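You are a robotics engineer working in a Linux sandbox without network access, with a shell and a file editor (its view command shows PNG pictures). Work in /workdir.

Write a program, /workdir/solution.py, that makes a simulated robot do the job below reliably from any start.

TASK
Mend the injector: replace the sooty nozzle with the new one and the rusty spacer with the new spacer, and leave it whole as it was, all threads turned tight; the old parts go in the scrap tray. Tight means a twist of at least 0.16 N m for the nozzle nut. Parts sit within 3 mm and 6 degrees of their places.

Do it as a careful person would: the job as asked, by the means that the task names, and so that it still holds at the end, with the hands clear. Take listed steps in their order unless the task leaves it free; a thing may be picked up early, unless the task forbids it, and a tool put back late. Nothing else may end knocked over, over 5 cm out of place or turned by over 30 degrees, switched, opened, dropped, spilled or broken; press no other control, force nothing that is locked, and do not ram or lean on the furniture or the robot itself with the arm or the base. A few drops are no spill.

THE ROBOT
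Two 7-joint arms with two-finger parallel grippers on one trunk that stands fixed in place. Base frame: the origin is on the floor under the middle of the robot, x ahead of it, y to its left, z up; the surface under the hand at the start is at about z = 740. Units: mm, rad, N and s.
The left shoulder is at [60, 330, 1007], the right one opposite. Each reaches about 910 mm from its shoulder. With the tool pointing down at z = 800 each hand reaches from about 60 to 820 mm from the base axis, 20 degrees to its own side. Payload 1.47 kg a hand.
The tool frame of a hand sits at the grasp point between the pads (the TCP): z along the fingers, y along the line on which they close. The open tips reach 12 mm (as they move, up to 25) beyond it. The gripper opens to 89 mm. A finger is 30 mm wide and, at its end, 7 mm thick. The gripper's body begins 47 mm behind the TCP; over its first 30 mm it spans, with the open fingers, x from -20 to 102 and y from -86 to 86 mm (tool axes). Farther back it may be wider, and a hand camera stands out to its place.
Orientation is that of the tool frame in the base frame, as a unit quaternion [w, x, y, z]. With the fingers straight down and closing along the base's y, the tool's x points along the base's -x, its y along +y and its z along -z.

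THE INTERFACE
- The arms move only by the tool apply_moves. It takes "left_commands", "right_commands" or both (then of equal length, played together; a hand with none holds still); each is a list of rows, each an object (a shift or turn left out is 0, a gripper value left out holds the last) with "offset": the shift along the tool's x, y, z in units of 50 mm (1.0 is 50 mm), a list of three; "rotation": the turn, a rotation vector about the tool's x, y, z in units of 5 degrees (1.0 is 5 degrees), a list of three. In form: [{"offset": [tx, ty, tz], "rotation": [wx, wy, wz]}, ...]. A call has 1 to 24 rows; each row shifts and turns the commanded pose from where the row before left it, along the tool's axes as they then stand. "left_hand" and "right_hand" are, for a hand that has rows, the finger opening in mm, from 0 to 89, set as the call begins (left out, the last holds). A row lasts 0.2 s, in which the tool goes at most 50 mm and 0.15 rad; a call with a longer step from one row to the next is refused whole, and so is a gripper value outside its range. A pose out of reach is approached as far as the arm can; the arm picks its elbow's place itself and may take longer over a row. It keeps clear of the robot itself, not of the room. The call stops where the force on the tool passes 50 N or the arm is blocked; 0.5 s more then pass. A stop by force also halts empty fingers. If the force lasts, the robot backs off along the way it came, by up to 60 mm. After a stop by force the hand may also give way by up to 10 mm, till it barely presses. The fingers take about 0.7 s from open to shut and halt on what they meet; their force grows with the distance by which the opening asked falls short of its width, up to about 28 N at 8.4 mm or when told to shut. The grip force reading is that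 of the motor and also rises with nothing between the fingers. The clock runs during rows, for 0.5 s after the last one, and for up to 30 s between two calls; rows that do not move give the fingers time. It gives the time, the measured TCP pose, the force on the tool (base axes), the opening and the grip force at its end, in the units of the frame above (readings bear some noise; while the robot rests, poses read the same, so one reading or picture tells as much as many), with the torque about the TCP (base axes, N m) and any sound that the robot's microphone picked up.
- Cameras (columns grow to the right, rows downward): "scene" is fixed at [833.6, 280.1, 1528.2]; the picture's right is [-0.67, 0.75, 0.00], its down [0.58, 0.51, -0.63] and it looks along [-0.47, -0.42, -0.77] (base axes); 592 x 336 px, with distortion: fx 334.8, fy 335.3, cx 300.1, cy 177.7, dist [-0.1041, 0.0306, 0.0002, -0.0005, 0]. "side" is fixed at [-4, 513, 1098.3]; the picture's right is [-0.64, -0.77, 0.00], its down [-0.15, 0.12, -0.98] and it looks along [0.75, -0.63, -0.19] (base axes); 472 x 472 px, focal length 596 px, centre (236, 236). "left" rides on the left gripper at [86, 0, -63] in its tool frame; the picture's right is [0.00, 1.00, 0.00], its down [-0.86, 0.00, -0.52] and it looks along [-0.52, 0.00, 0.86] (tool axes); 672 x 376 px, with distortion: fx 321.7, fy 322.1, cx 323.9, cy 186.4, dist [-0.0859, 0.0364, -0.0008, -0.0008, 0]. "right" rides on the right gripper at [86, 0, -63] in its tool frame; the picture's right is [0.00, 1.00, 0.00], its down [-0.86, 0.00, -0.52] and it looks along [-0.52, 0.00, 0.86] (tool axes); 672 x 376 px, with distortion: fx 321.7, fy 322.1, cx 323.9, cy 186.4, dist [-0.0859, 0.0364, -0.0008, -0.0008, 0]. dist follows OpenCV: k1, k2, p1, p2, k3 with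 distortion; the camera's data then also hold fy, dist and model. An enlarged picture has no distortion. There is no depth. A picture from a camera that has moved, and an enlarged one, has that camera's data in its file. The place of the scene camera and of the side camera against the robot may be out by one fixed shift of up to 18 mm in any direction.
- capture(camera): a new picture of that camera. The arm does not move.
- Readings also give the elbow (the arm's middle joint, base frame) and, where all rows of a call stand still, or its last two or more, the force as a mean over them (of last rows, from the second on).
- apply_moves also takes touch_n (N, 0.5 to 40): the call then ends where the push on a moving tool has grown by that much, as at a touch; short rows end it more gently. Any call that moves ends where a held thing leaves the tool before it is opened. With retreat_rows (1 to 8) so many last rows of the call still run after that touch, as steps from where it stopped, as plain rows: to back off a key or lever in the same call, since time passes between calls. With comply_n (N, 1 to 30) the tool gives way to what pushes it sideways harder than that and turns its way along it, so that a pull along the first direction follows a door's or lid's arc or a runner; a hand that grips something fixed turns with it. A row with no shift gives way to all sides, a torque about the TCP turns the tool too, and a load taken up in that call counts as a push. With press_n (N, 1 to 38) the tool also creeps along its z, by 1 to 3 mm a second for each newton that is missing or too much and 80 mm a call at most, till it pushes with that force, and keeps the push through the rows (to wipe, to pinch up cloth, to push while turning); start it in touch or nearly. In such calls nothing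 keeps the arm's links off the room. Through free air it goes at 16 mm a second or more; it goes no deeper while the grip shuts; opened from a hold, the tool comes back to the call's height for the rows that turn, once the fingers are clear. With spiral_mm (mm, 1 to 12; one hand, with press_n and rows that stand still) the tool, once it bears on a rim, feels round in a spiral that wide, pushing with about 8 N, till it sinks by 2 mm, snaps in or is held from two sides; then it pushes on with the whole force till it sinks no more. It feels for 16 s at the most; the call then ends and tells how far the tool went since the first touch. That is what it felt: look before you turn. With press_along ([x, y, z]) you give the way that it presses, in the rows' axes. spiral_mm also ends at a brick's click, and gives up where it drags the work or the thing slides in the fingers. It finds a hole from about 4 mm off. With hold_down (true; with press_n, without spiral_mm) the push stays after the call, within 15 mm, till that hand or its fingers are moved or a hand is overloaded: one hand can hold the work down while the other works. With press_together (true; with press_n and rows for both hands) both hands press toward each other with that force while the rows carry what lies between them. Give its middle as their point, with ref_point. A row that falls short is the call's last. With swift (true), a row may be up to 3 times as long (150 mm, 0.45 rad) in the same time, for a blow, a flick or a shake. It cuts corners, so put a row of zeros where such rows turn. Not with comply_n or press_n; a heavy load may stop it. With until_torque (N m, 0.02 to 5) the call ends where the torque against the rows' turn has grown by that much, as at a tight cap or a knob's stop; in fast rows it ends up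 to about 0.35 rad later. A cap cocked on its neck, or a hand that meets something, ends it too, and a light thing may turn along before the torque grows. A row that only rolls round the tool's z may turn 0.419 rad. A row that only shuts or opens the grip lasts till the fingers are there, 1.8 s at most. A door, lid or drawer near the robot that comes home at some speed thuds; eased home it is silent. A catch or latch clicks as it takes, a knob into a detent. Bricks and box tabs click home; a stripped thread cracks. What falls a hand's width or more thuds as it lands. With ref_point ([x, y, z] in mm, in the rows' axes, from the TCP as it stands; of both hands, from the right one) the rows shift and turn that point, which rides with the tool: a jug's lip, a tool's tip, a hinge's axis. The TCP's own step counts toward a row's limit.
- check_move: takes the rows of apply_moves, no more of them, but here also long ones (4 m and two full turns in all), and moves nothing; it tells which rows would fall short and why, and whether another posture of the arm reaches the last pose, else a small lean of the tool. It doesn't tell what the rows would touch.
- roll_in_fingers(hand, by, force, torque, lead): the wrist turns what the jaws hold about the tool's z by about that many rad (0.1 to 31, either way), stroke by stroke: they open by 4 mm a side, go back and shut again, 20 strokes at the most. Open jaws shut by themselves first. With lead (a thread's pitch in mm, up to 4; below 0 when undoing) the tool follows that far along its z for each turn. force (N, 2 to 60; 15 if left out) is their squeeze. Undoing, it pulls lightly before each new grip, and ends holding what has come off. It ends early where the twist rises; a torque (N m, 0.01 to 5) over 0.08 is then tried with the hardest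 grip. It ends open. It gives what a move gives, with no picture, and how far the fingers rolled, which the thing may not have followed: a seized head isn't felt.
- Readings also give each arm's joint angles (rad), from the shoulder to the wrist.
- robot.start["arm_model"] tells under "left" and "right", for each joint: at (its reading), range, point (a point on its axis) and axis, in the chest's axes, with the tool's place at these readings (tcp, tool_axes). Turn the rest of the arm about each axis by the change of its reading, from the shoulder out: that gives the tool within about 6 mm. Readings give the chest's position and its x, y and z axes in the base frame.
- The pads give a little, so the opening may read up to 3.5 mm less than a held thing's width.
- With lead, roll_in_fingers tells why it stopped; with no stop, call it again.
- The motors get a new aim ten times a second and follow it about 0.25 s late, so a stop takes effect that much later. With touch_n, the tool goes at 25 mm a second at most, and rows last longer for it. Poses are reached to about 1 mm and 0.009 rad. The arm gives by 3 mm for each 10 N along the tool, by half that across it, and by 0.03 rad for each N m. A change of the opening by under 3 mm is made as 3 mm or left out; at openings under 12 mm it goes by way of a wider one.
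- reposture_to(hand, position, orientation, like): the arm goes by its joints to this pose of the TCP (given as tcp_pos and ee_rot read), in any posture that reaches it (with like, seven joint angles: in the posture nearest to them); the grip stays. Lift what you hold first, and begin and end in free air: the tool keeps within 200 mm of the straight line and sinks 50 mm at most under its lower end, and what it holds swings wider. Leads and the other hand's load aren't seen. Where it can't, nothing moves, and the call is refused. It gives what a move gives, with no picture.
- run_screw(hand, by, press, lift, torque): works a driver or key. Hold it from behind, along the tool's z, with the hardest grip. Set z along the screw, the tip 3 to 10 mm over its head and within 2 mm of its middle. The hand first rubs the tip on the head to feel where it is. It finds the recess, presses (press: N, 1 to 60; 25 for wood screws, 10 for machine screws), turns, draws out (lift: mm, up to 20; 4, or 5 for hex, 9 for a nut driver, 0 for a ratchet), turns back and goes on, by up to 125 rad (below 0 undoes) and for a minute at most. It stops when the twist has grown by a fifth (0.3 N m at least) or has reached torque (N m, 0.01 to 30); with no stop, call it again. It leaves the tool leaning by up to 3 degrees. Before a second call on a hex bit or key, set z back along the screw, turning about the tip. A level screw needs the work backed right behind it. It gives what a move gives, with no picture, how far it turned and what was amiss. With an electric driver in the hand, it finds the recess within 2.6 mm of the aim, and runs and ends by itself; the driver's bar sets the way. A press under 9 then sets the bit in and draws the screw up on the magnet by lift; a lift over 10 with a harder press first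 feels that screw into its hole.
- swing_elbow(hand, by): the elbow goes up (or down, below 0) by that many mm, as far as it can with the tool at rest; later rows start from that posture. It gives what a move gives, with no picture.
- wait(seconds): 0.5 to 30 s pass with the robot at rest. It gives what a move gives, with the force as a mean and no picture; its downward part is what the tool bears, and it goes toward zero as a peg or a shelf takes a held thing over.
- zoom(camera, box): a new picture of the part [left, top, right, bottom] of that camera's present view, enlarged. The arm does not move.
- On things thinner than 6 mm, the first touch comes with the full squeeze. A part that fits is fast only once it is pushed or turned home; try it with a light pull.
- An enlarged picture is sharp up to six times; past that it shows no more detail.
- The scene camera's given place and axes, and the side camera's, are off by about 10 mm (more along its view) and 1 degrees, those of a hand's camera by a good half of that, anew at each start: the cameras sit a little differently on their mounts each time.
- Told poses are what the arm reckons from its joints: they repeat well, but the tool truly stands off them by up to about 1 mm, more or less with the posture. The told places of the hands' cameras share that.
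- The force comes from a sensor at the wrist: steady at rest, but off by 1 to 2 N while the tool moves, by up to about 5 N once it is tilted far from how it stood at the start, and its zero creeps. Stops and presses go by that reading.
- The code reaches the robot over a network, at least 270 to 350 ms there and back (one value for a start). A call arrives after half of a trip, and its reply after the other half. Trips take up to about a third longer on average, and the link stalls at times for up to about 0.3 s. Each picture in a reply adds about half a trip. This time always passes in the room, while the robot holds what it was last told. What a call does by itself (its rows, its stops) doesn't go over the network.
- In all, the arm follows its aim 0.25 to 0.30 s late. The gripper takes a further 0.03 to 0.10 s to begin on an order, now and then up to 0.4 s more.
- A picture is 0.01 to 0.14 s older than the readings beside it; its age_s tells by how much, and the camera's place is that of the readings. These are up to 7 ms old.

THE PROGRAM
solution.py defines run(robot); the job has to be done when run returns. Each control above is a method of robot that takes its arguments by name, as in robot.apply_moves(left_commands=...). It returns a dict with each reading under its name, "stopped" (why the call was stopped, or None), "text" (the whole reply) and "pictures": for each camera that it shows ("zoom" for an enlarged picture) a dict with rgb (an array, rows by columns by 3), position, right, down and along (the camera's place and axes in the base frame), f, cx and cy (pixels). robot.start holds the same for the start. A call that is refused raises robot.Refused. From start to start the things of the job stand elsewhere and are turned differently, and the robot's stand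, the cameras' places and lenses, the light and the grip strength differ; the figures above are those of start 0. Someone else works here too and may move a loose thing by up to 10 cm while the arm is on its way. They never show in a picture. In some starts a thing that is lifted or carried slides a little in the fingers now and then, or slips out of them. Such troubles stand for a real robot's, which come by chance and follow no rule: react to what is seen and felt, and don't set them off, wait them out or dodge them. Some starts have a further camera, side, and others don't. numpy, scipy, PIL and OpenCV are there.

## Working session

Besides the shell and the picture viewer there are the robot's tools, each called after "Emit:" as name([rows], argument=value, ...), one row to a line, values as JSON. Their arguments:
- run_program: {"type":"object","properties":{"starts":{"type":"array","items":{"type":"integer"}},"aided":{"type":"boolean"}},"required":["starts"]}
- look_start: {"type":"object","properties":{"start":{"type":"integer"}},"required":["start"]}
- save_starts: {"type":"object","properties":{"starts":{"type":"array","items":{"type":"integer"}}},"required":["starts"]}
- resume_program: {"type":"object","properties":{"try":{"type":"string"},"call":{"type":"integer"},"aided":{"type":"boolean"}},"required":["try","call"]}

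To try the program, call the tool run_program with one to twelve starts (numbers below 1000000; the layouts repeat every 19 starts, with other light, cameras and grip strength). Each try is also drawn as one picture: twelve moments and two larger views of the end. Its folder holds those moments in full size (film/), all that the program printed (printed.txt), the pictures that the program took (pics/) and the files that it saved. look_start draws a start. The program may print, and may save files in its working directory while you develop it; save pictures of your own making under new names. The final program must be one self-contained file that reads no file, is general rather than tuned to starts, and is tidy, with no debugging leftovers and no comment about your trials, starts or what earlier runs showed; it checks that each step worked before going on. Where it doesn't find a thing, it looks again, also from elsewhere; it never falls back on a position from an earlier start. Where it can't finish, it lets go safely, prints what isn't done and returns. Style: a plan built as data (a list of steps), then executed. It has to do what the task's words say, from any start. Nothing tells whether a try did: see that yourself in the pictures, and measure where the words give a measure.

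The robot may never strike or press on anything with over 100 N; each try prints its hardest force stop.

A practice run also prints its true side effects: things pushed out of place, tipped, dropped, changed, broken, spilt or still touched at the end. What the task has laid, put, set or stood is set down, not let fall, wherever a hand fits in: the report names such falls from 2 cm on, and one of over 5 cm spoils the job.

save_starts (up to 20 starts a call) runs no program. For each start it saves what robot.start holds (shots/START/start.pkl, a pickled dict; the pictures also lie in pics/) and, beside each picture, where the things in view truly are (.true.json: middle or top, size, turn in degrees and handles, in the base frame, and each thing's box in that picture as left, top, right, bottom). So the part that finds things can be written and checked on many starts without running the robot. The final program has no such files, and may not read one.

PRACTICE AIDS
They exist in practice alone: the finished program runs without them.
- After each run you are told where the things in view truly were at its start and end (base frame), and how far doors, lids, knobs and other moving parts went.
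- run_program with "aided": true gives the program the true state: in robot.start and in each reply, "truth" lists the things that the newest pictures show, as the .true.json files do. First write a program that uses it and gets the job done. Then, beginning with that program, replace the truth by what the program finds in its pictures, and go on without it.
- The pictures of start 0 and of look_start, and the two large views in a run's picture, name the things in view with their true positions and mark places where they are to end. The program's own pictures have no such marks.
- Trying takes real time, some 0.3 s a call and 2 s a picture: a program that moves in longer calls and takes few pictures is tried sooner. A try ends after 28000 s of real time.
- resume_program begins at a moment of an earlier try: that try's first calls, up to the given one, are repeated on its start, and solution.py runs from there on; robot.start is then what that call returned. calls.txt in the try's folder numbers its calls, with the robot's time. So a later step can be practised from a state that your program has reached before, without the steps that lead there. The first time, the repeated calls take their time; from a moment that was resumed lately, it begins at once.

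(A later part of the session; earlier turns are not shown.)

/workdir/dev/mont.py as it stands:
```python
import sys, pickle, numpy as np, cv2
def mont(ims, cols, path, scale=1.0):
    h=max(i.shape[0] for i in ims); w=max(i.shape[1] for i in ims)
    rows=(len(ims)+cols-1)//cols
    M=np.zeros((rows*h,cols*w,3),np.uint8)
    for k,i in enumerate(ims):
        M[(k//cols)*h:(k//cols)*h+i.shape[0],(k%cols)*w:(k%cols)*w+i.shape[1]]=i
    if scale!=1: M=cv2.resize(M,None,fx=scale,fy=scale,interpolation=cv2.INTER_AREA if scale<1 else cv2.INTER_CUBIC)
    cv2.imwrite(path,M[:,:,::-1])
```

```bash
cd /workdir && cut -c1-330 runs/010_start0/dev.txt; cat dev/shots.py; python dev/shots.py 010_start0
```

```text
[0 0s] STEP the injector found
[1 2s]          l repos {} [335.3, 243.9, 1149.1] F [-0.3, -0.5, 0.4] o 88.8 elb 370.0 []
[2 4s]          l repos {} [300.4, 359.5, 1130.2] F [0.0, -0.2, 0.4] o 88.8 elb 319.0 []
[3 6s]          r apply {'right_hand': 0} [342.2, -190.6, 1147.5] F [0.3, -0.1, 0.0] o 0.0 elb -361.0 []
[4 10s]          r repos {} [342.1, -190.9, 1147.8] F [0.3, 0.4, 0.3] o 0.0 elb -300.1 []
[5 11s]          r repos {} [388.8, -78.7, 1111.3] F [0.0, 0.5, 0.3] o 0.0 elb -301.9 []
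[7 11s]     fit injector 0.74 [479.68 -27.26 862.86] [0. 0. 1.] 
[7 11s]       colour brass 0.13 steel 0.23 dark 0.10 dim -0.43 [ 0.52 -0.23  0.07]
[8 14s]          r repos {} [519.3, -80.0, 1111.7] F [0.0, 0.3, 0.6] o 0.0 elb -299.1 []
[10 14s]     fit injector 0.60 [480.7  -26.86 865.72] [0. 0. 1.] 
[10 14s]       colour brass 0.28 steel 0.04 dark 0.39 dim -0.56 [-0.66 -0.05  0.1 ]
[11 17s]          r repos {} [454.4, 20.4, 1111.3] F [0.4, 0.0, 0.3] o 0.0 elb -290.1 []
[12 20s]          r repos {} [389.2, 120.9, 1111.2] F [0.1, 0.3, 0.0] o 0.0 elb -258.0 []
[14 20s]     fit injector 0.70 [477.07 -25.21 867.54] [0. 0. 1.] 
[14 20s]       colour brass 0.78 steel 0.07 dark 0.16 dim -0.07 [-0.56  0.04  0.48]
[14 20s] STEP the left camera calibrated
[15 24s]          r repos {} [406.3, -17.7, 1117.7] F [0.1, 0.3, 0.3] o 0.0 elb -301.0 []
[16 26s]          r repos {} [422.9, -156.7, 1123.5] F [0.0, 0.3, 0.5] o 0.0 elb -303.0 []
[17 28s]          r repos {} [440.0, -295.2, 1130.0] F [-0.1, 0.3, 0.0] o 0.0 elb -291.1 []
[18 30s]          l apply {'left_hand': 60} [299.8, 360.2, 1130.3] F [-0.2, -0.1, 0.0] o 59.9 elb 319.0 []
[19 32s]          l repos {} [355.6, 231.7, 1100.9] F [-0.1, 0.1, 0.4] o 59.9 elb 368.1 []
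[20 34s]          l repos {} [411.0, 103.2, 1071.8] F [-0.6, 0.2, 0.4] o 59.9 elb 376.1 []
[21 37s]          l repos {} [466.7, -24.4, 1041.8] F [-0.2, -0.2, 0.9] o 59.9 elb 305.2 []
[23 40s]          l repos {} [477.0, -25.4, 1024.8] F [-0.2, -0.3, 0.5] o 59.9 elb 251.2 []
[24 40s]     fit calib 0.62 [472.3  -31.72 856.31] [0. 0. 1.] 
[25 42s]          l repos {} [477.4, -25.6, 950.2] F [0.6, -0.6, 0.2] o 59.9 elb 246.2 []
[26 42s]     fit calib 0.65 [472.85 -31.67 854.92] [0. 0. 1.] 
[27 45s]          l repos {} [477.1, -25.2, 950.0] F [-0.4, -0.1, 0.1] o 59.9 elb 247.0 []
[28 45s]     fit calib 0.65 [473.3  -26.3  855.11] [0. 0. 1.] 
[29 49s]          l repos {} [476.9, -25.2, 950.1] F [-0.2, -0.4, 0.1] o 59.9 elb 248.9 []
[30 49s]     fit calib 0.63 [478.79 -28.12 856.78] [0. 0. 1.] 
[31 52s]          l repos {} [476.9, -25.6, 950.3] F [-0.3, -0.1, 0.0] o 59.9 elb 247.9 []
[32 52s]     fit calib 0.67 [477.3  -32.41 854.69] [0. 0. 1.] 
[33 54s]          l repos {} [476.7, -25.1, 1025.3] F [0.0, 0.0, -0.6] o 59.9 elb 254.0 []
[34 54s]     fit calib 0.65 [477.36 -33.   855.71] [0. 0. 1.] 
[34 54s]    mount [ 1.92  3.1  -6.32] [-0.37 -0.39 -0.16] [475.57 -29.13] 740.0 rms 0.53
[35 58s]          l repos {} [476.2, -28.9, 959.7] F [-0.4, 0.0, 0.1] o 59.9 elb 245.0 []
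[36 60s]          l apply {'left_hand': 22} [476.3, -28.9, 959.8] F [-0.3, -0.1, 0.1] o 21.9 elb 245.0 []
[37 63s]          l apply {'touch_n': 4} [475.9, -28.8, 911.9] F [-0.4, -0.3, 0.3] o 21.9 elb 238.9 []
[38 66s]          l apply {'touch_n': 3} [476.1, -29.3, 899.2] F [-0.3, 0.1, 0.5] o 21.9 elb 235.9 ["stopped in row 11 (left hand): the force on the tool changed by as much as was asked; the commanded pose now lies on the row's line, as far along as the tool got"]
[39 67s]          l apply {} [475.4, -29.4, 919.6] F [-0.6, -0.2, -0.2] o 21.9 elb 239.9 []
[40 69s]          l apply {} [475.1, -28.5, 959.4] F [-0.3, -0.3, 0.2] o 21.9 elb 247.0 []
[40 69s]    mount [ 1.92  2.95 -6.07] [-0.37 -0.39 -0.16] [475.57 -29.13] 739.7 rms 0.53
[40 69s] STEP the right camera calibrated
[41 70s]          l repos {} [416.8, 101.1, 1016.2] F [-0.2, 0.0, 0.0] o 21.9 elb 333.0 []
[42 73s]          l repos {} [358.5, 230.1, 1073.2] F [-0.2, 0.0, 0.0] o 21.9 elb 363.9 []
[43 74s]          l repos {} [299.8, 359.7, 1130.6] F [-0.7, -0.3, 0.0] o 21.9 elb 310.9 []
[44 76s]          r apply {'right_hand': 60} [440.0, -295.2, 1129.9] F [0.2, 0.3, 0.2] o 59.9 elb -291.9 []
[45 78s]          r repos {} [458.7, -160.5, 1077.2] F [0.1, 0.1, -0.1] o 59.9 elb -293.1 []
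[46 81s]          r repos {} [477.6, -25.0, 1025.5] F [0.0, 0.0, 0.1] o 59.9 elb -248.1 []
[47 81s]     fit calib 0.68 [472.28 -29.11 861.93] [0. 0. 1.] 
[48 83s]          r repos {} [477.0, -25.4, 949.7] F [0.2, 0.3, 0.4] o 59.9 elb -234.8 []
[49 83s]     fit calib 0.64 [473.05 -30.17 861.64] [0. 0. 1.] 
[50 86s]          r repos {} [477.4, -24.9, 950.5] F [0.0, 0.2, 0.4] o 59.9 elb -237.8 []
[51 86s]     fit calib 0.62 [473.1  -25.82 862.07] [0. 0. 1.] 
[52 90s]          r repos {} [476.6, -25.0, 950.1] F [0.1, 0.4, 0.2] o 59.9 elb -240.0 []
[53 90s]     fit calib 0.65 [477.94 -26.69 862.13] [0. 0. 1.] 
[54 93s]          r repos {} [476.8, -25.2, 950.1] F [0.3, 0.1, 0.2] o 59.9 elb -236.0 []
[55 93s]     fit calib 0.70 [476.43 -31.31 862.55] [0. 0. 1.] 
[56 95s]          r repos {} [477.1, -26.2, 1025.7] F [0.3, 0.0, 0.4] o 59.9 elb -248.0 []
[57 95s]     fit calib 0.76 [475.44 -31.73 863.44] [0. 0. 1.] 
[57 95s]    mount [3.85 0.72 1.54] [0.39 0.58 0.32] [475.16 -28.17] 740.0 rms 0.58
[58 100s]          r repos {} [475.2, -28.0, 959.5] F [0.2, 0.3, 0.2] o 59.9 elb -244.8 []
[59 101s]          r apply {'right_hand': 22} [475.2, -28.0, 959.6] F [0.1, 0.4, 0.4] o 21.9 elb -244.8 []
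[60 104s]          r apply {'touch_n': 4} [474.9, -27.8, 912.0] F [0.1, 0.1, 0.3] o 21.9 elb -230.0 []
[61 107s]          r apply {'touch_n': 3} [475.2, -27.8, 899.9] F [0.0, 0.1, 0.6] o 21.9 elb -225.0 ["stopped in row 11 (right hand): the force on the tool changed by as much as was asked; the commanded pose now lies on the row's line, as far along as the tool got"]
[62 108s]          r apply {} [474.7, -28.3, 920.0] F [0.2, 0.0, 0.0] o 21.9 elb -234.0 []
[63 110s]          r apply {} [475.4, -28.0, 960.5] F [0.4, 0.5, 0.5] o 21.9 elb -247.1 []
[63 110s]    mount [3.85 0.92 1.2 ] [0.39 0.58 0.32] [475.16 -28.17] 740.4 rms 0.58
[63 110s] STEP the tray and the new parts found
[64 112s]          r apply {'right_hand': 0} [475.3, -27.9, 960.2] F [0.2, 0.3, 0.1] o 0.0 elb -247.1 []
[65 114s]          r repos {} [477.8, -103.3, 1000.4] F [0.1, -0.3, 0.3] o 0.0 elb -297.0 []
[66 116s]          r repos {} [478.6, -177.4, 1041.6] F [0.3, 0.2, 0.2] o 0.0 elb -301.0 []
[67 116s]     tray [ 506.42 -246.6   744.4 ] (149.33140563964844, 120.73738098144531) 0.34986016154289246
[68 116s]     fit new spacer ['0.48', '0.35'] 0.48 [455.57  57.11 754.47] [-0.97 -0.26 -0.01] TRUE [579.0, -68.0, 746.0] 0
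[68 116s]       colour brass 0.06 steel 0.50 dark 0.55 dim 0.76 [-0.87 -0.03 -0.19]
[69 116s]     fit new nozzle ['0.43', '0.28'] 0.28 [456.82  38.48 767.4 ] [0. 0. 1.] TRUE [449.0, 122.0, 767.0] 0
[70 116s]     fit new nozzle ['0.71', '0.25'] 0.25 [580.59 -67.41 767.4 ] [0. 0. 1.] TRUE [449.0, 122.0, 767.0] 0
[71 116s]     fit new nozzle ['0.59', '0.78'] 0.78 [451.49 124.65 767.4 ] [0. 0. 1.] TRUE [449.0, 122.0, 767.0] 0
[71 116s]       colour brass 0.00 steel 0.35 dark 0.00 dim 0.14 [-0.35  0.01 -0.01]
[72 121s]          r repos {} [478.5, -27.0, 1041.9] F [-0.1, 0.4, 0.4] o 0.0 elb -297.0 []
[73 123s]          r repos {} [479.7, 122.6, 1042.0] F [-0.3, 0.1, 0.6] o 0.0 elb -220.0 []
[74 123s] STEP the nut taken off
[75 125s]          r apply {'right_hand': 60} [479.6, 122.4, 1042.0] F [0.0, 0.2, 0.7] o 59.9 elb -221.0 []
[76 127s]          r repos {} [476.8, 47.3, 1001.3] F [0.4, 0.2, 0.2] o 59.9 elb -243.9 []
[77 129s]          r repos {} [474.8, -28.1, 960.2] F [0.6, 0.3, 0.0] o 59.9 elb -247.0 []
[78 129s]     fit on injector: nut 0.34 [475.3  -27.78 847.33] [0.   0.02 1.  ] TRUE [475.0, -30.0, 849.0] 0
[79 132s]          r repos {} [475.1, -28.1, 960.4] F [0.7, 0.0, 0.2] o 59.9 elb -243.1 []
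[80 132s]     fit on injector: nut 0.42 [474.89 -28.57 847.34] [-0.01 -0.01  1.  ] TRUE [475.0, -30.0, 849.0] 0
[81 135s]          r repos {} [475.0, -28.2, 960.1] F [0.2, 0.3, -0.2] o 59.9 elb -246.9 []
[82 135s]     fit nut ['0.27'] 0.27 [434.84 -24.89 757.7 ] [ 0.23 -0.97  0.  ] TRUE [475.0, -30.0, 849.0] 0
[83 137s]          r apply {'right_hand': 0} [474.9, -28.2, 960.1] F [0.3, 0.5, 0.2] o 0.0 elb -246.9 []
[84 140s]          r repos {} [476.9, -103.0, 1000.6] F [0.2, 0.3, 0.2] o 0.0 elb -296.1 []
[85 142s]          r repos {} [479.2, -177.4, 1041.7] F [0.4, 0.2, 0.7] o 0.0 elb -301.1 []
[86 142s]     tray [ 506.99 -246.76  744.4 ] (149.54551696777344, 119.78943634033203) 0.49326658248901367
[87 144s]          r repos {} [479.6, -26.7, 1041.8] F [0.5, 0.1, 0.2] o 0.0 elb -297.0 []
[88 148s]          r repos {} [479.1, 122.6, 1041.8] F [0.7, 0.0, 0.8] o 0.0 elb -221.0 []
[90 148s]     fit nut ['0.38'] 0.38 [469.34 -60.16 763.81] [-0.89  0.45 -0.03] TRUE [475.0, -30.0, 849.0] 0
[91 148s]     fit nut ['0.28'] 0.28 [522.29 320.47 757.7 ] [-1.    0.03  0.  ] TRUE [475.0, -30.0, 849.0] 0
[92 148s]     fit nut ['0.25'] 0.25 [593.18 321.24 765.9 ] [ 0.  0. -1.] TRUE [475.0, -30.0, 849.0] 0
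[93 151s]          r repos {} [522.2, 46.5, 1042.1] F [0.4, 0.4, 0.5] o 0.0 elb -239.0 []
[94 154s]          r repos {} [564.2, -27.7, 1041.7] F [0.4, 0.4, 0.1] o 0.0 elb -267.1 []
[96 154s]     fit nut ['0.25'] 0.25 [512.27 324.51 757.7 ] [-0.97 -0.24  0.  ] TRUE [475.0, -30.0, 849.0] 0
[97 154s]     fit nut ['0.19'] 0.19 [604.97 354.93 757.7 ] [ 0.01 -1.    0.  ] TRUE [475.0, -30.0, 849.0] 0
[98 159s]          r repos {} [484.5, -27.3, 1041.7] F [0.0, 0.3, 0.5] o 0.0 elb -288.9 []
[99 160s]          r repos {} [403.7, -27.0, 1042.5] F [0.6, 0.5, 0.3] o 0.0 elb -303.1 []
[101 160s]     fit nut ['0.35'] 0.35 [486.47   8.86 757.7 ] [1. 0. 0.] TRUE [475.0, -30.0, 849.0] 0
[102 160s]     fit nut ['0.44'] 0.44 [515.62 333.26 757.7 ] [-0.99  0.12  0.  ] TRUE [475.0, -30.0, 849.0] 0
[103 160s]     fit nut ['0.21'] 0.21 [608.14 326.23 757.7 ] [-0.96  0.26  0.  ] TRUE [475.0, -30.0, 849.0] 0
[104 166s]          r repos {} [428.6, 123.5, 1042.6] F [0.6, 0.2, 0.7] o 0.0 elb -232.9 []
[105 168s]          r repos {} [454.3, 272.9, 1042.0] F [0.3, 0.5, 0.5] o 0.0 elb -110.9 []
[107 168s]     fit nut ['0.30'] 0.30 [686.93 -47.3  757.7 ] [0.72 0.69 0.  ] TRUE [475.0, -30.0, 849.0] 0
[108 168s]     fit nut ['0.29'] 0.29 [ 734.12 -121.34  759.91] [0.98 0.16 0.12] TRUE [475.0, -30.0, 849.0] 0
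[109 168s]     fit nut ['0.25'] 0.25 [515.86 339.74 757.7 ] [-1.    0.07  0.  ] TRUE [475.0, -30.0, 849.0] 0
[110 172s]          r repos {} [477.0, 133.3, 1042.5] F [0.4, 0.4, 0.6] o 0.0 elb -211.1 []
[111 175s]          r repos {} [499.1, -7.0, 1041.3] F [0.3, 0.4, 0.0] o 0.0 elb -279.1 []
[112 177s]          r repos {} [521.6, -147.0, 1041.7] F [0.1, 0.2, 0.4] o 0.0 elb -300.1 []
[113 178s]          r repos {} [543.9, -287.8, 1042.6] F [0.3, 0.2, 0.9] o 0.0 elb -295.1 []
[115 180s]          r apply {'right_hand': 60} [544.3, -287.1, 1042.3] F [0.2, 0.5, 0.7] o 59.9 elb -295.1 []
[116 182s]          r repos {} [509.5, -158.3, 1001.6] F [0.2, 0.8, 0.3] o 59.9 elb -290.0 []
[117 186s]          r repos {} [474.6, -28.3, 960.4] F [0.5, 0.3, 0.5] o 59.9 elb -245.0 []
[118 186s]     fit on injector: nut 0.45 [475.83 -28.1  849.31] [ 0.01 -0.    1.  ] TRUE [475.0, -30.0, 849.0] 0
[118 186s]       colour brass 0.78 steel 0.00 dark 0.44 dim 0.39 [-0.81  0.12  0.52]
[119 188s]          r apply {'right_hand': 60} [474.6, -28.4, 960.4] F [0.3, 0.2, 0.5] o 59.9 elb -245.0 []
[120 189s]          r repos {} [474.6, -28.4, 960.4] F [0.5, 0.3, 0.4] o 59.9 elb -245.0 []
[121 189s]     fit on injector: nut 0.39 [475.82 -28.11 848.94] [ 0.02 -0.    1.  ] TRUE [475.0, -30.0, 849.0] 0
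[122 192s]          r repos {} [475.0, -28.2, 960.3] F [0.5, 0.3, 0.1] o 59.9 elb -242.0 []
[123 192s]     fit on injector: nut 0.56 [475.13 -29.12 850.34] [-0.01 -0.01  1.  ] TRUE [475.0, -30.0, 849.0] 0
[123 192s]       colour brass 0.66 steel 0.00 dark 0.50 dim -0.23 [-0.84  0.12  0.36]
[124 196s]          r repos {} [475.0, -28.4, 960.0] F [0.1, 0.2, 0.4] o 59.9 elb -245.0 []
[125 197s]          r apply {'right_hand': np.float64(48.6)} [475.1, -28.4, 960.0] F [0.1, 0.2, 0.2] o 48.1 elb -245.0 []
[126 202s]          r apply {'touch_n': 4} [475.1, -28.1, 864.9] F [0.3, 0.4, 0.3] o 48.1 elb -208.1 []
[127 269s]          r roll_ {'by': -31, 'lead': -1.5, 'force': 25, 'torque': 1.0} [474.7, -29.2, 869.6] F [0.6, 0.2, 0.2] o 52.4 elb -274.9 ['fingers rolled: -15.184', 'strokes: 6']
[128 355s]          r roll_ {'by': -31, 'lead': -1.5, 'force': 25, 'torque': 1.0} [474.3, -28.8, 874.2] F [0.6, 0.4, 0.4] o 52.1 elb -276.0 ['fingers rolled: -13.91', 'strokes: 7']
[129 422s]          r roll_ {'by': -31, 'lead': -1.5, 'force': 25, 'torque': 1.0} [474.8, -29.7, 878.8] F [0.3, 0.4, 0.2] o 52.4 elb -347.9 ['fingers rolled: -12.043', 'strokes: 7']
[130 440s]          r roll_ {'by': -31, 'lead': -1.5, 'force': 25, 'torque': 1.0} [474.8, -29.7, 883.1] F [0.8, 0.7, -1.9] o 34.0 elb -334.0 ['fingers rolled: -2.967', 'strokes: 2', 'stopped: it has come off its thread and is still held']
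[131 442s]          r apply {'touch_n': 10} [474.9, -29.8, 904.6] F [0.6, 0.4, -1.6] o 34.0 elb -332.9 []
[132 444s]          r apply {} [474.4, -29.5, 925.9] F [0.4, 0.3, -1.7] o 34.0 elb -332.0 []
[133 445s]          r apply {} [474.3, -30.3, 961.9] F [0.9, 0.0, -1.8] o 34.0 elb -329.9 []
[134 445s]     fit in hand 0.64 [474.65 -29.23 937.13] [-0.02 -0.01  1.  ] 
[134 445s]    in hand: moved [-0.27 -0.34 -3.43] axis [ 0. -0. -1.] score 0.64
import sys,glob; sys.path.insert(0,'/workdir/dev')
from mont import *
run=sys.argv[1]; fs=sorted(glob.glob(f'/workdir/runs/{run}/shot_*.jpg'))
if len(sys.argv)>2: fs=fs[int(sys.argv[2]):int(sys.argv[3]) if len(sys.argv)>3 else None]
ims=[cv2.imread(f)[:,:,::-1] for f in fs]; print(len(ims))
c=4 if len(ims)<=12 else 6 if len(ims)<=30 else 7
mont(ims,c,'/workdir/view/a.png',min(1,1900/c/360))
39
```

View /workdir/view/a.png

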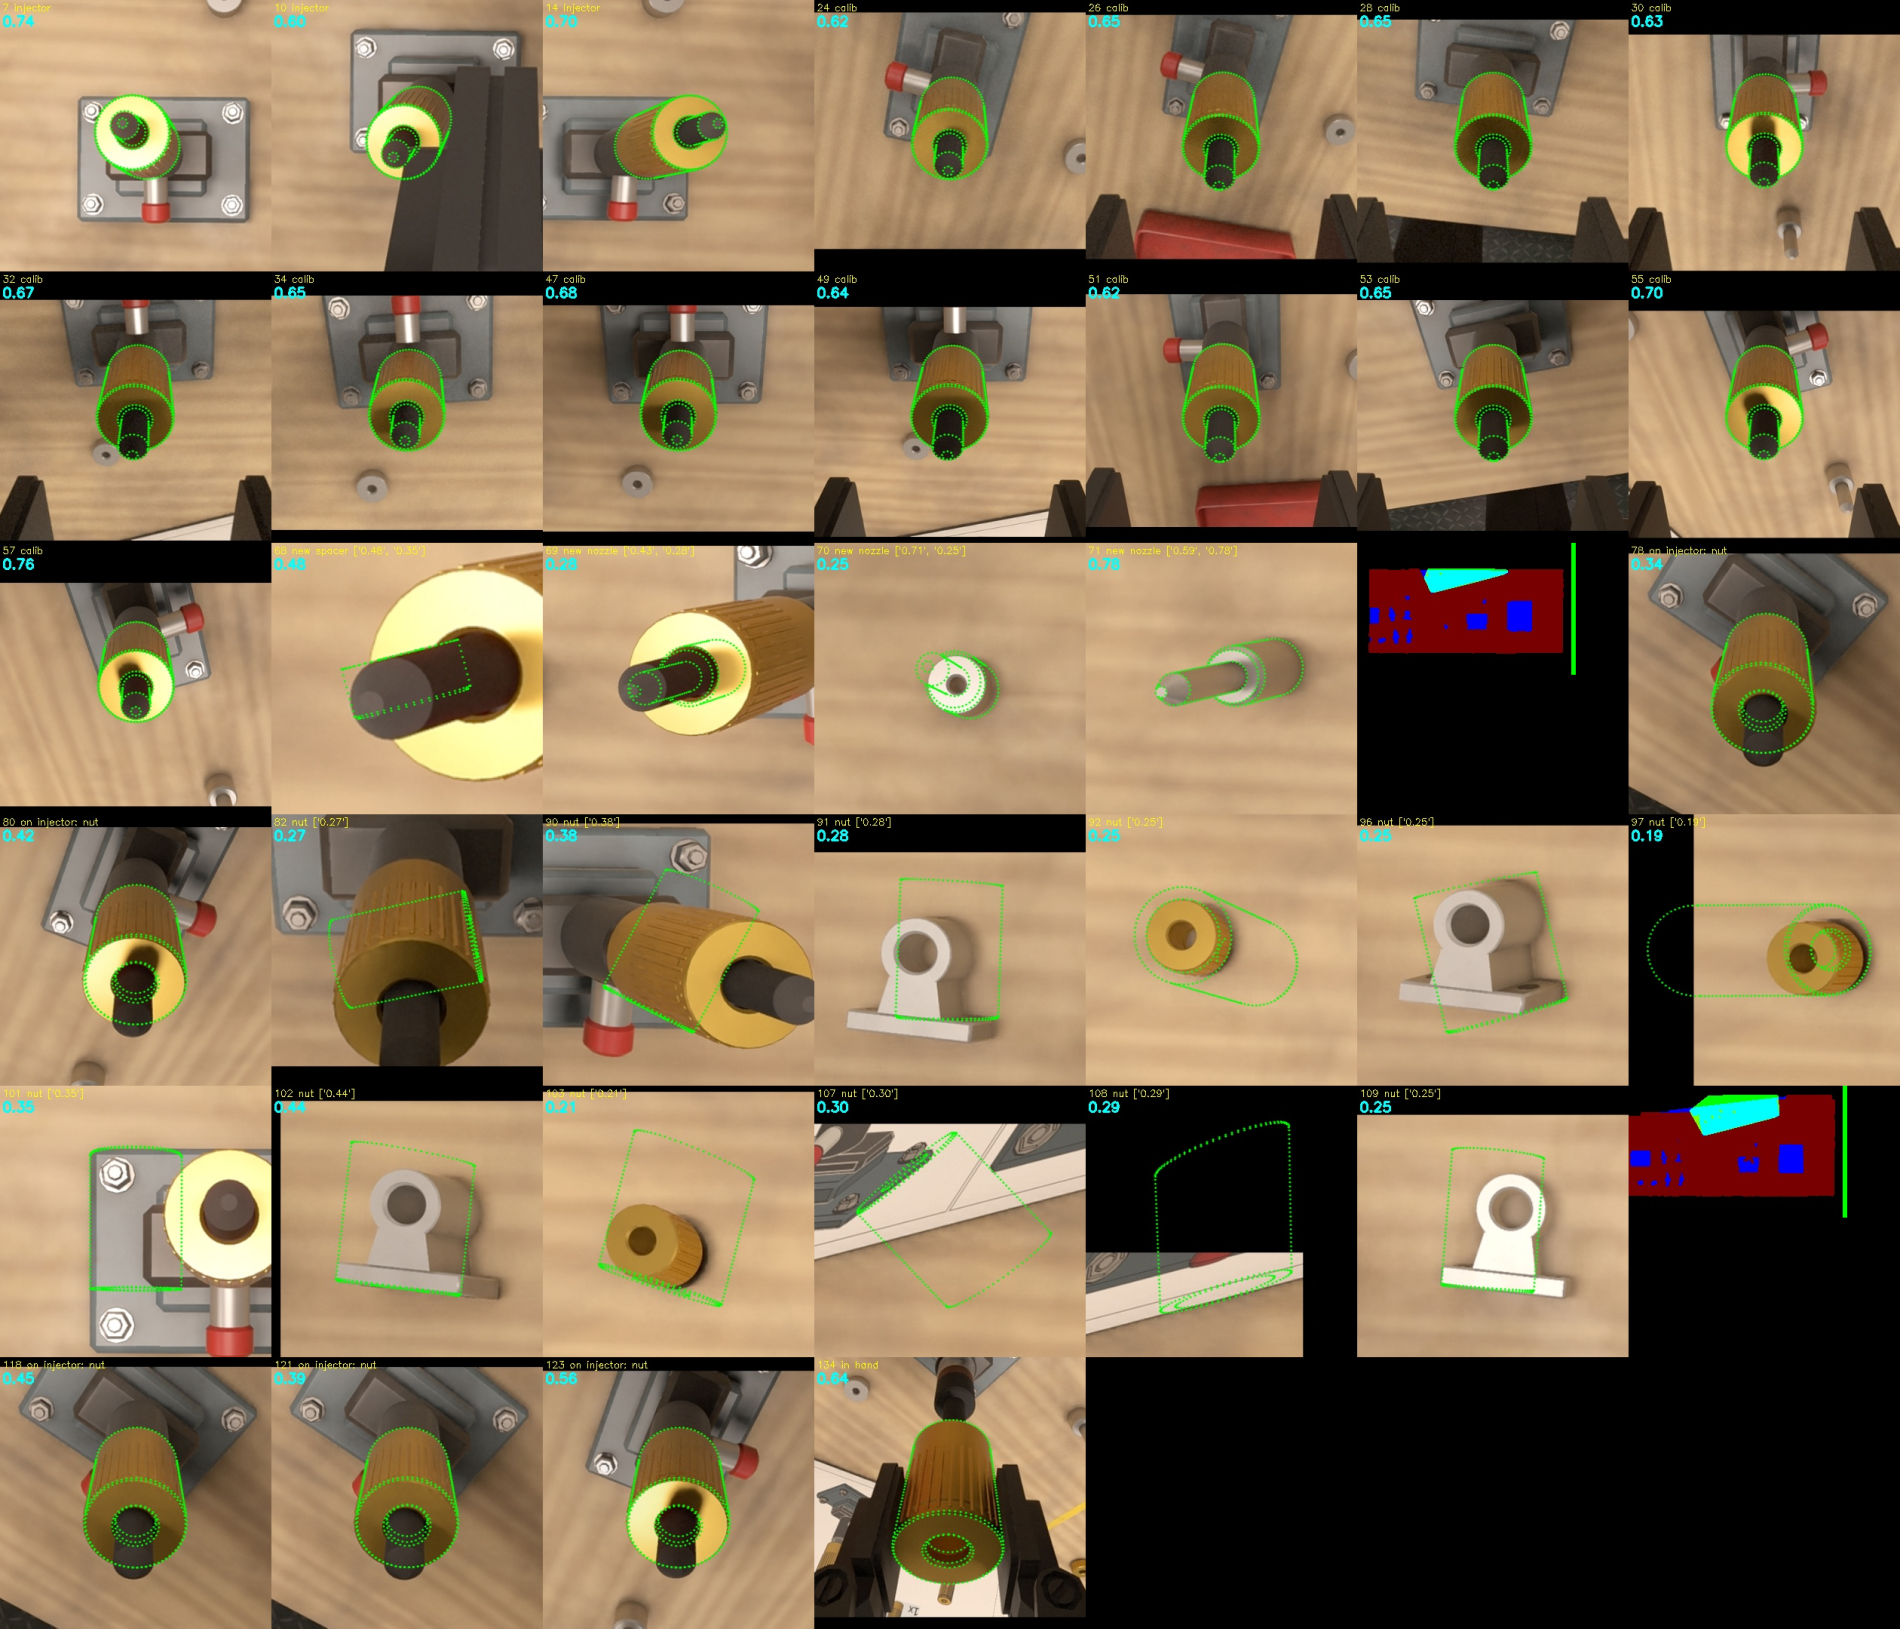

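```bash
cd /workdir && grep -h -i "rolled" runs/00[5-8]*/printed.txt | cut -c1-250 | head -30; ls -la --time-style=full-iso runs/010_start0 | head -12; ls -la --time-style=full-iso runs/010_start0 | tail -4
```

```text
ROLL {'by': 31, 'force': 25, 'lead': 1.5, 'torque': 0.25} t 383.3 p [475.  -28.9 864.1] rot [-0.48 -0.48 59.33] F [0.53, 0.19, 0.52] T [-0.03, 0.07, 0.0] open 51.6 0.1 j7 2.737 ['fingers rolled: 20.944', 'strokes: 7']
ROLL {'by': 31, 'force': 25, 'lead': 1.5, 'torque': 0.25} t 418.8 p [475.2 -28.9 863.8] rot [  -0.14   -0.28 -118.25] F [0.22, 0.45, 0.08] T [-0.05, 0.03, -0.01] open 51.6 0.1 j7 -0.354 ['fingers rolled: 4.049', 'strokes: 4', 'stopped: the twist at t
total 2804
drwxr-xr-x  4 agent agent    4096 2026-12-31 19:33:48.347763588 +0000 .
drwxr-xr-x 24 agent agent    4096 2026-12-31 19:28:52.259752766 +0000 ..
-rw-r--r--  1 agent agent    2777 1970-01-01 00:00:00.000000000 +0000 calls.txt
-rw-r--r--  1 agent agent   13520 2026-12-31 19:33:31.934328018 +0000 dev.txt
drwxr-xr-x  2 agent agent    4096 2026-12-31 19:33:48.291763586 +0000 film
-rw-r--r--  1 agent agent 1505277 1970-01-01 00:00:00.000000000 +0000 film.png
drwxr-xr-x  2 agent agent    4096 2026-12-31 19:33:31.740614150 +0000 pics
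-rw-r--r--  1 agent agent    1036 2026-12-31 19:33:31.935762988 +0000 printed.txt
-rw-r--r--  1 agent agent   30752 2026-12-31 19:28:59.432906051 +0000 shot_001.jpg
-rw-r--r--  1 agent agent   29528 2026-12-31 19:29:01.396320844 +0000 shot_002.jpg
-rw-r--r--  1 agent agent   28355 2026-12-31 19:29:04.998586519 +0000 shot_003.jpg
-rw-r--r--  1 agent agent   34821 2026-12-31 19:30:40.764723141 +0000 shot_037.jpg
-rw-r--r--  1 agent agent   34874 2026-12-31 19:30:42.749159993 +0000 shot_038.jpg
-rw-r--r--  1 agent agent   42749 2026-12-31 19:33:31.934328018 +0000 shot_039.jpg
-rw-r--r--  1 agent agent   63168 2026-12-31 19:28:52.266529548 +0000 solution.py
```

```bash
cd /workdir && grep -l -i "rolled" runs/*/* 2>/dev/null; grep -h -i "roll" runs/00[3-8]*/calls.txt | cut -c1-200 | head -20; grep -h -i "roll\|come off" runs/00[3-6]*/printed.txt | cut -c1-300 | head -20
```

```text
runs/002_start0/printed.txt
runs/003_start0/printed.txt
runs/006_start0/log.pkl
runs/006_start0/printed.txt
runs/010_start0/dev.txt
14 83.8 s roll_in_fingers
15 169.2 s roll_in_fingers
17 178.5 s roll_in_fingers
14 83.8 s roll_in_fingers
15 169.2 s roll_in_fingers
17 178.5 s roll_in_fingers
14 83.8 s roll_in_fingers
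15 169.2 s roll_in_fingers
17 178.5 s roll_in_fingers
14 83.8 s roll_in_fingers
15 169.2 s roll_in_fingers
17 178.5 s roll_in_fingers
124 383.3 s roll_in_fingers
126 418.8 s roll_in_fingers
ROLL {'by': -25, 'force': 25, 'lead': -1.5} t 169.2 p [474.9 -28.7 870.1] rot [   0.59   -0.   -138.27] F [0.6, 0.2, 0.4] [0.49, 0.11, 0.15] T [-0.03, 0.08, 0.0] open 52.9 0.0 j7 -0.033 None ['fingers rolled: -13.98', 'strokes: 7']
ROLL {'by': -25, 'force': 25, 'lead': -1.5} t 178.5 p [475.6 -28.8 875.3] rot [ 0.12 -0.46 21.68] F [0.4, 0.2, -1.7] None T [-0.04, 0.05, 0.0] open 34.3 27.6 j7 -2.73 it has come off its thread and is still held ['fingers rolled: -2.793', 'strokes: 2', 'stopped: it has come off its thread and is sti
ROLL {'by': 31, 'force': 25, 'lead': 1.5, 'torque': 0.25} t 383.3 p [475.  -28.9 864.1] rot [-0.48 -0.48 59.33] F [0.53, 0.19, 0.52] T [-0.03, 0.07, 0.0] open 51.6 0.1 j7 2.737 ['fingers rolled: 20.944', 'strokes: 7']
ROLL {'by': 31, 'force': 25, 'lead': 1.5, 'torque': 0.25} t 418.8 p [475.2 -28.9 863.8] rot [  -0.14   -0.28 -118.25] F [0.22, 0.45, 0.08] T [-0.05, 0.03, -0.01] open 51.6 0.1 j7 -0.354 ['fingers rolled: 4.049', 'strokes: 4', 'stopped: the twist at the wrist rose to the torque asked for']
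```

```bash
cd /workdir && grep -i -B2 -A2 "roll" runs/002_start0/printed.txt | cut -c1-420; grep -n "roll" runs/002_start0/solution.py | head
```

```text
chest position: [-0.1, 0.1, 1006.8]
chest axes: [[1.0, 0.0, 0.0], [0.0, 1.0, 0.0], [0.0, 0.0, 1.0]]
fingers rolled: -12.933
strokes: 6
{'stopped': None, 'time': 83.8, 'left_tcp_pos': [300.6, 330.1, 1149.9], 'left_ee_rot': [0.0, -0.001, 1.0, 0.001], 'left_contact_force': [-0.3, 0.0, 0.1], 'left_mean force': [-0.28, 0.02, 0.12], 'left_ft_torque': [0.0, -0.05, 0.01], 'left_opening': 88.8, 'left_gripper_force': 0.1, 'left_joint angles': [0.759, -0.843, -0.375, 2.114, -0.286, 1.826, -2.71], 'left_elbow': [-62.0, 472.0, 1238.0], 'right_tcp_pos': [475.4, -
38:    r=robot.roll_in_fingers(hand='right',by=-25,force=25,lead=-2); print(r['text']); st['r']=r
```

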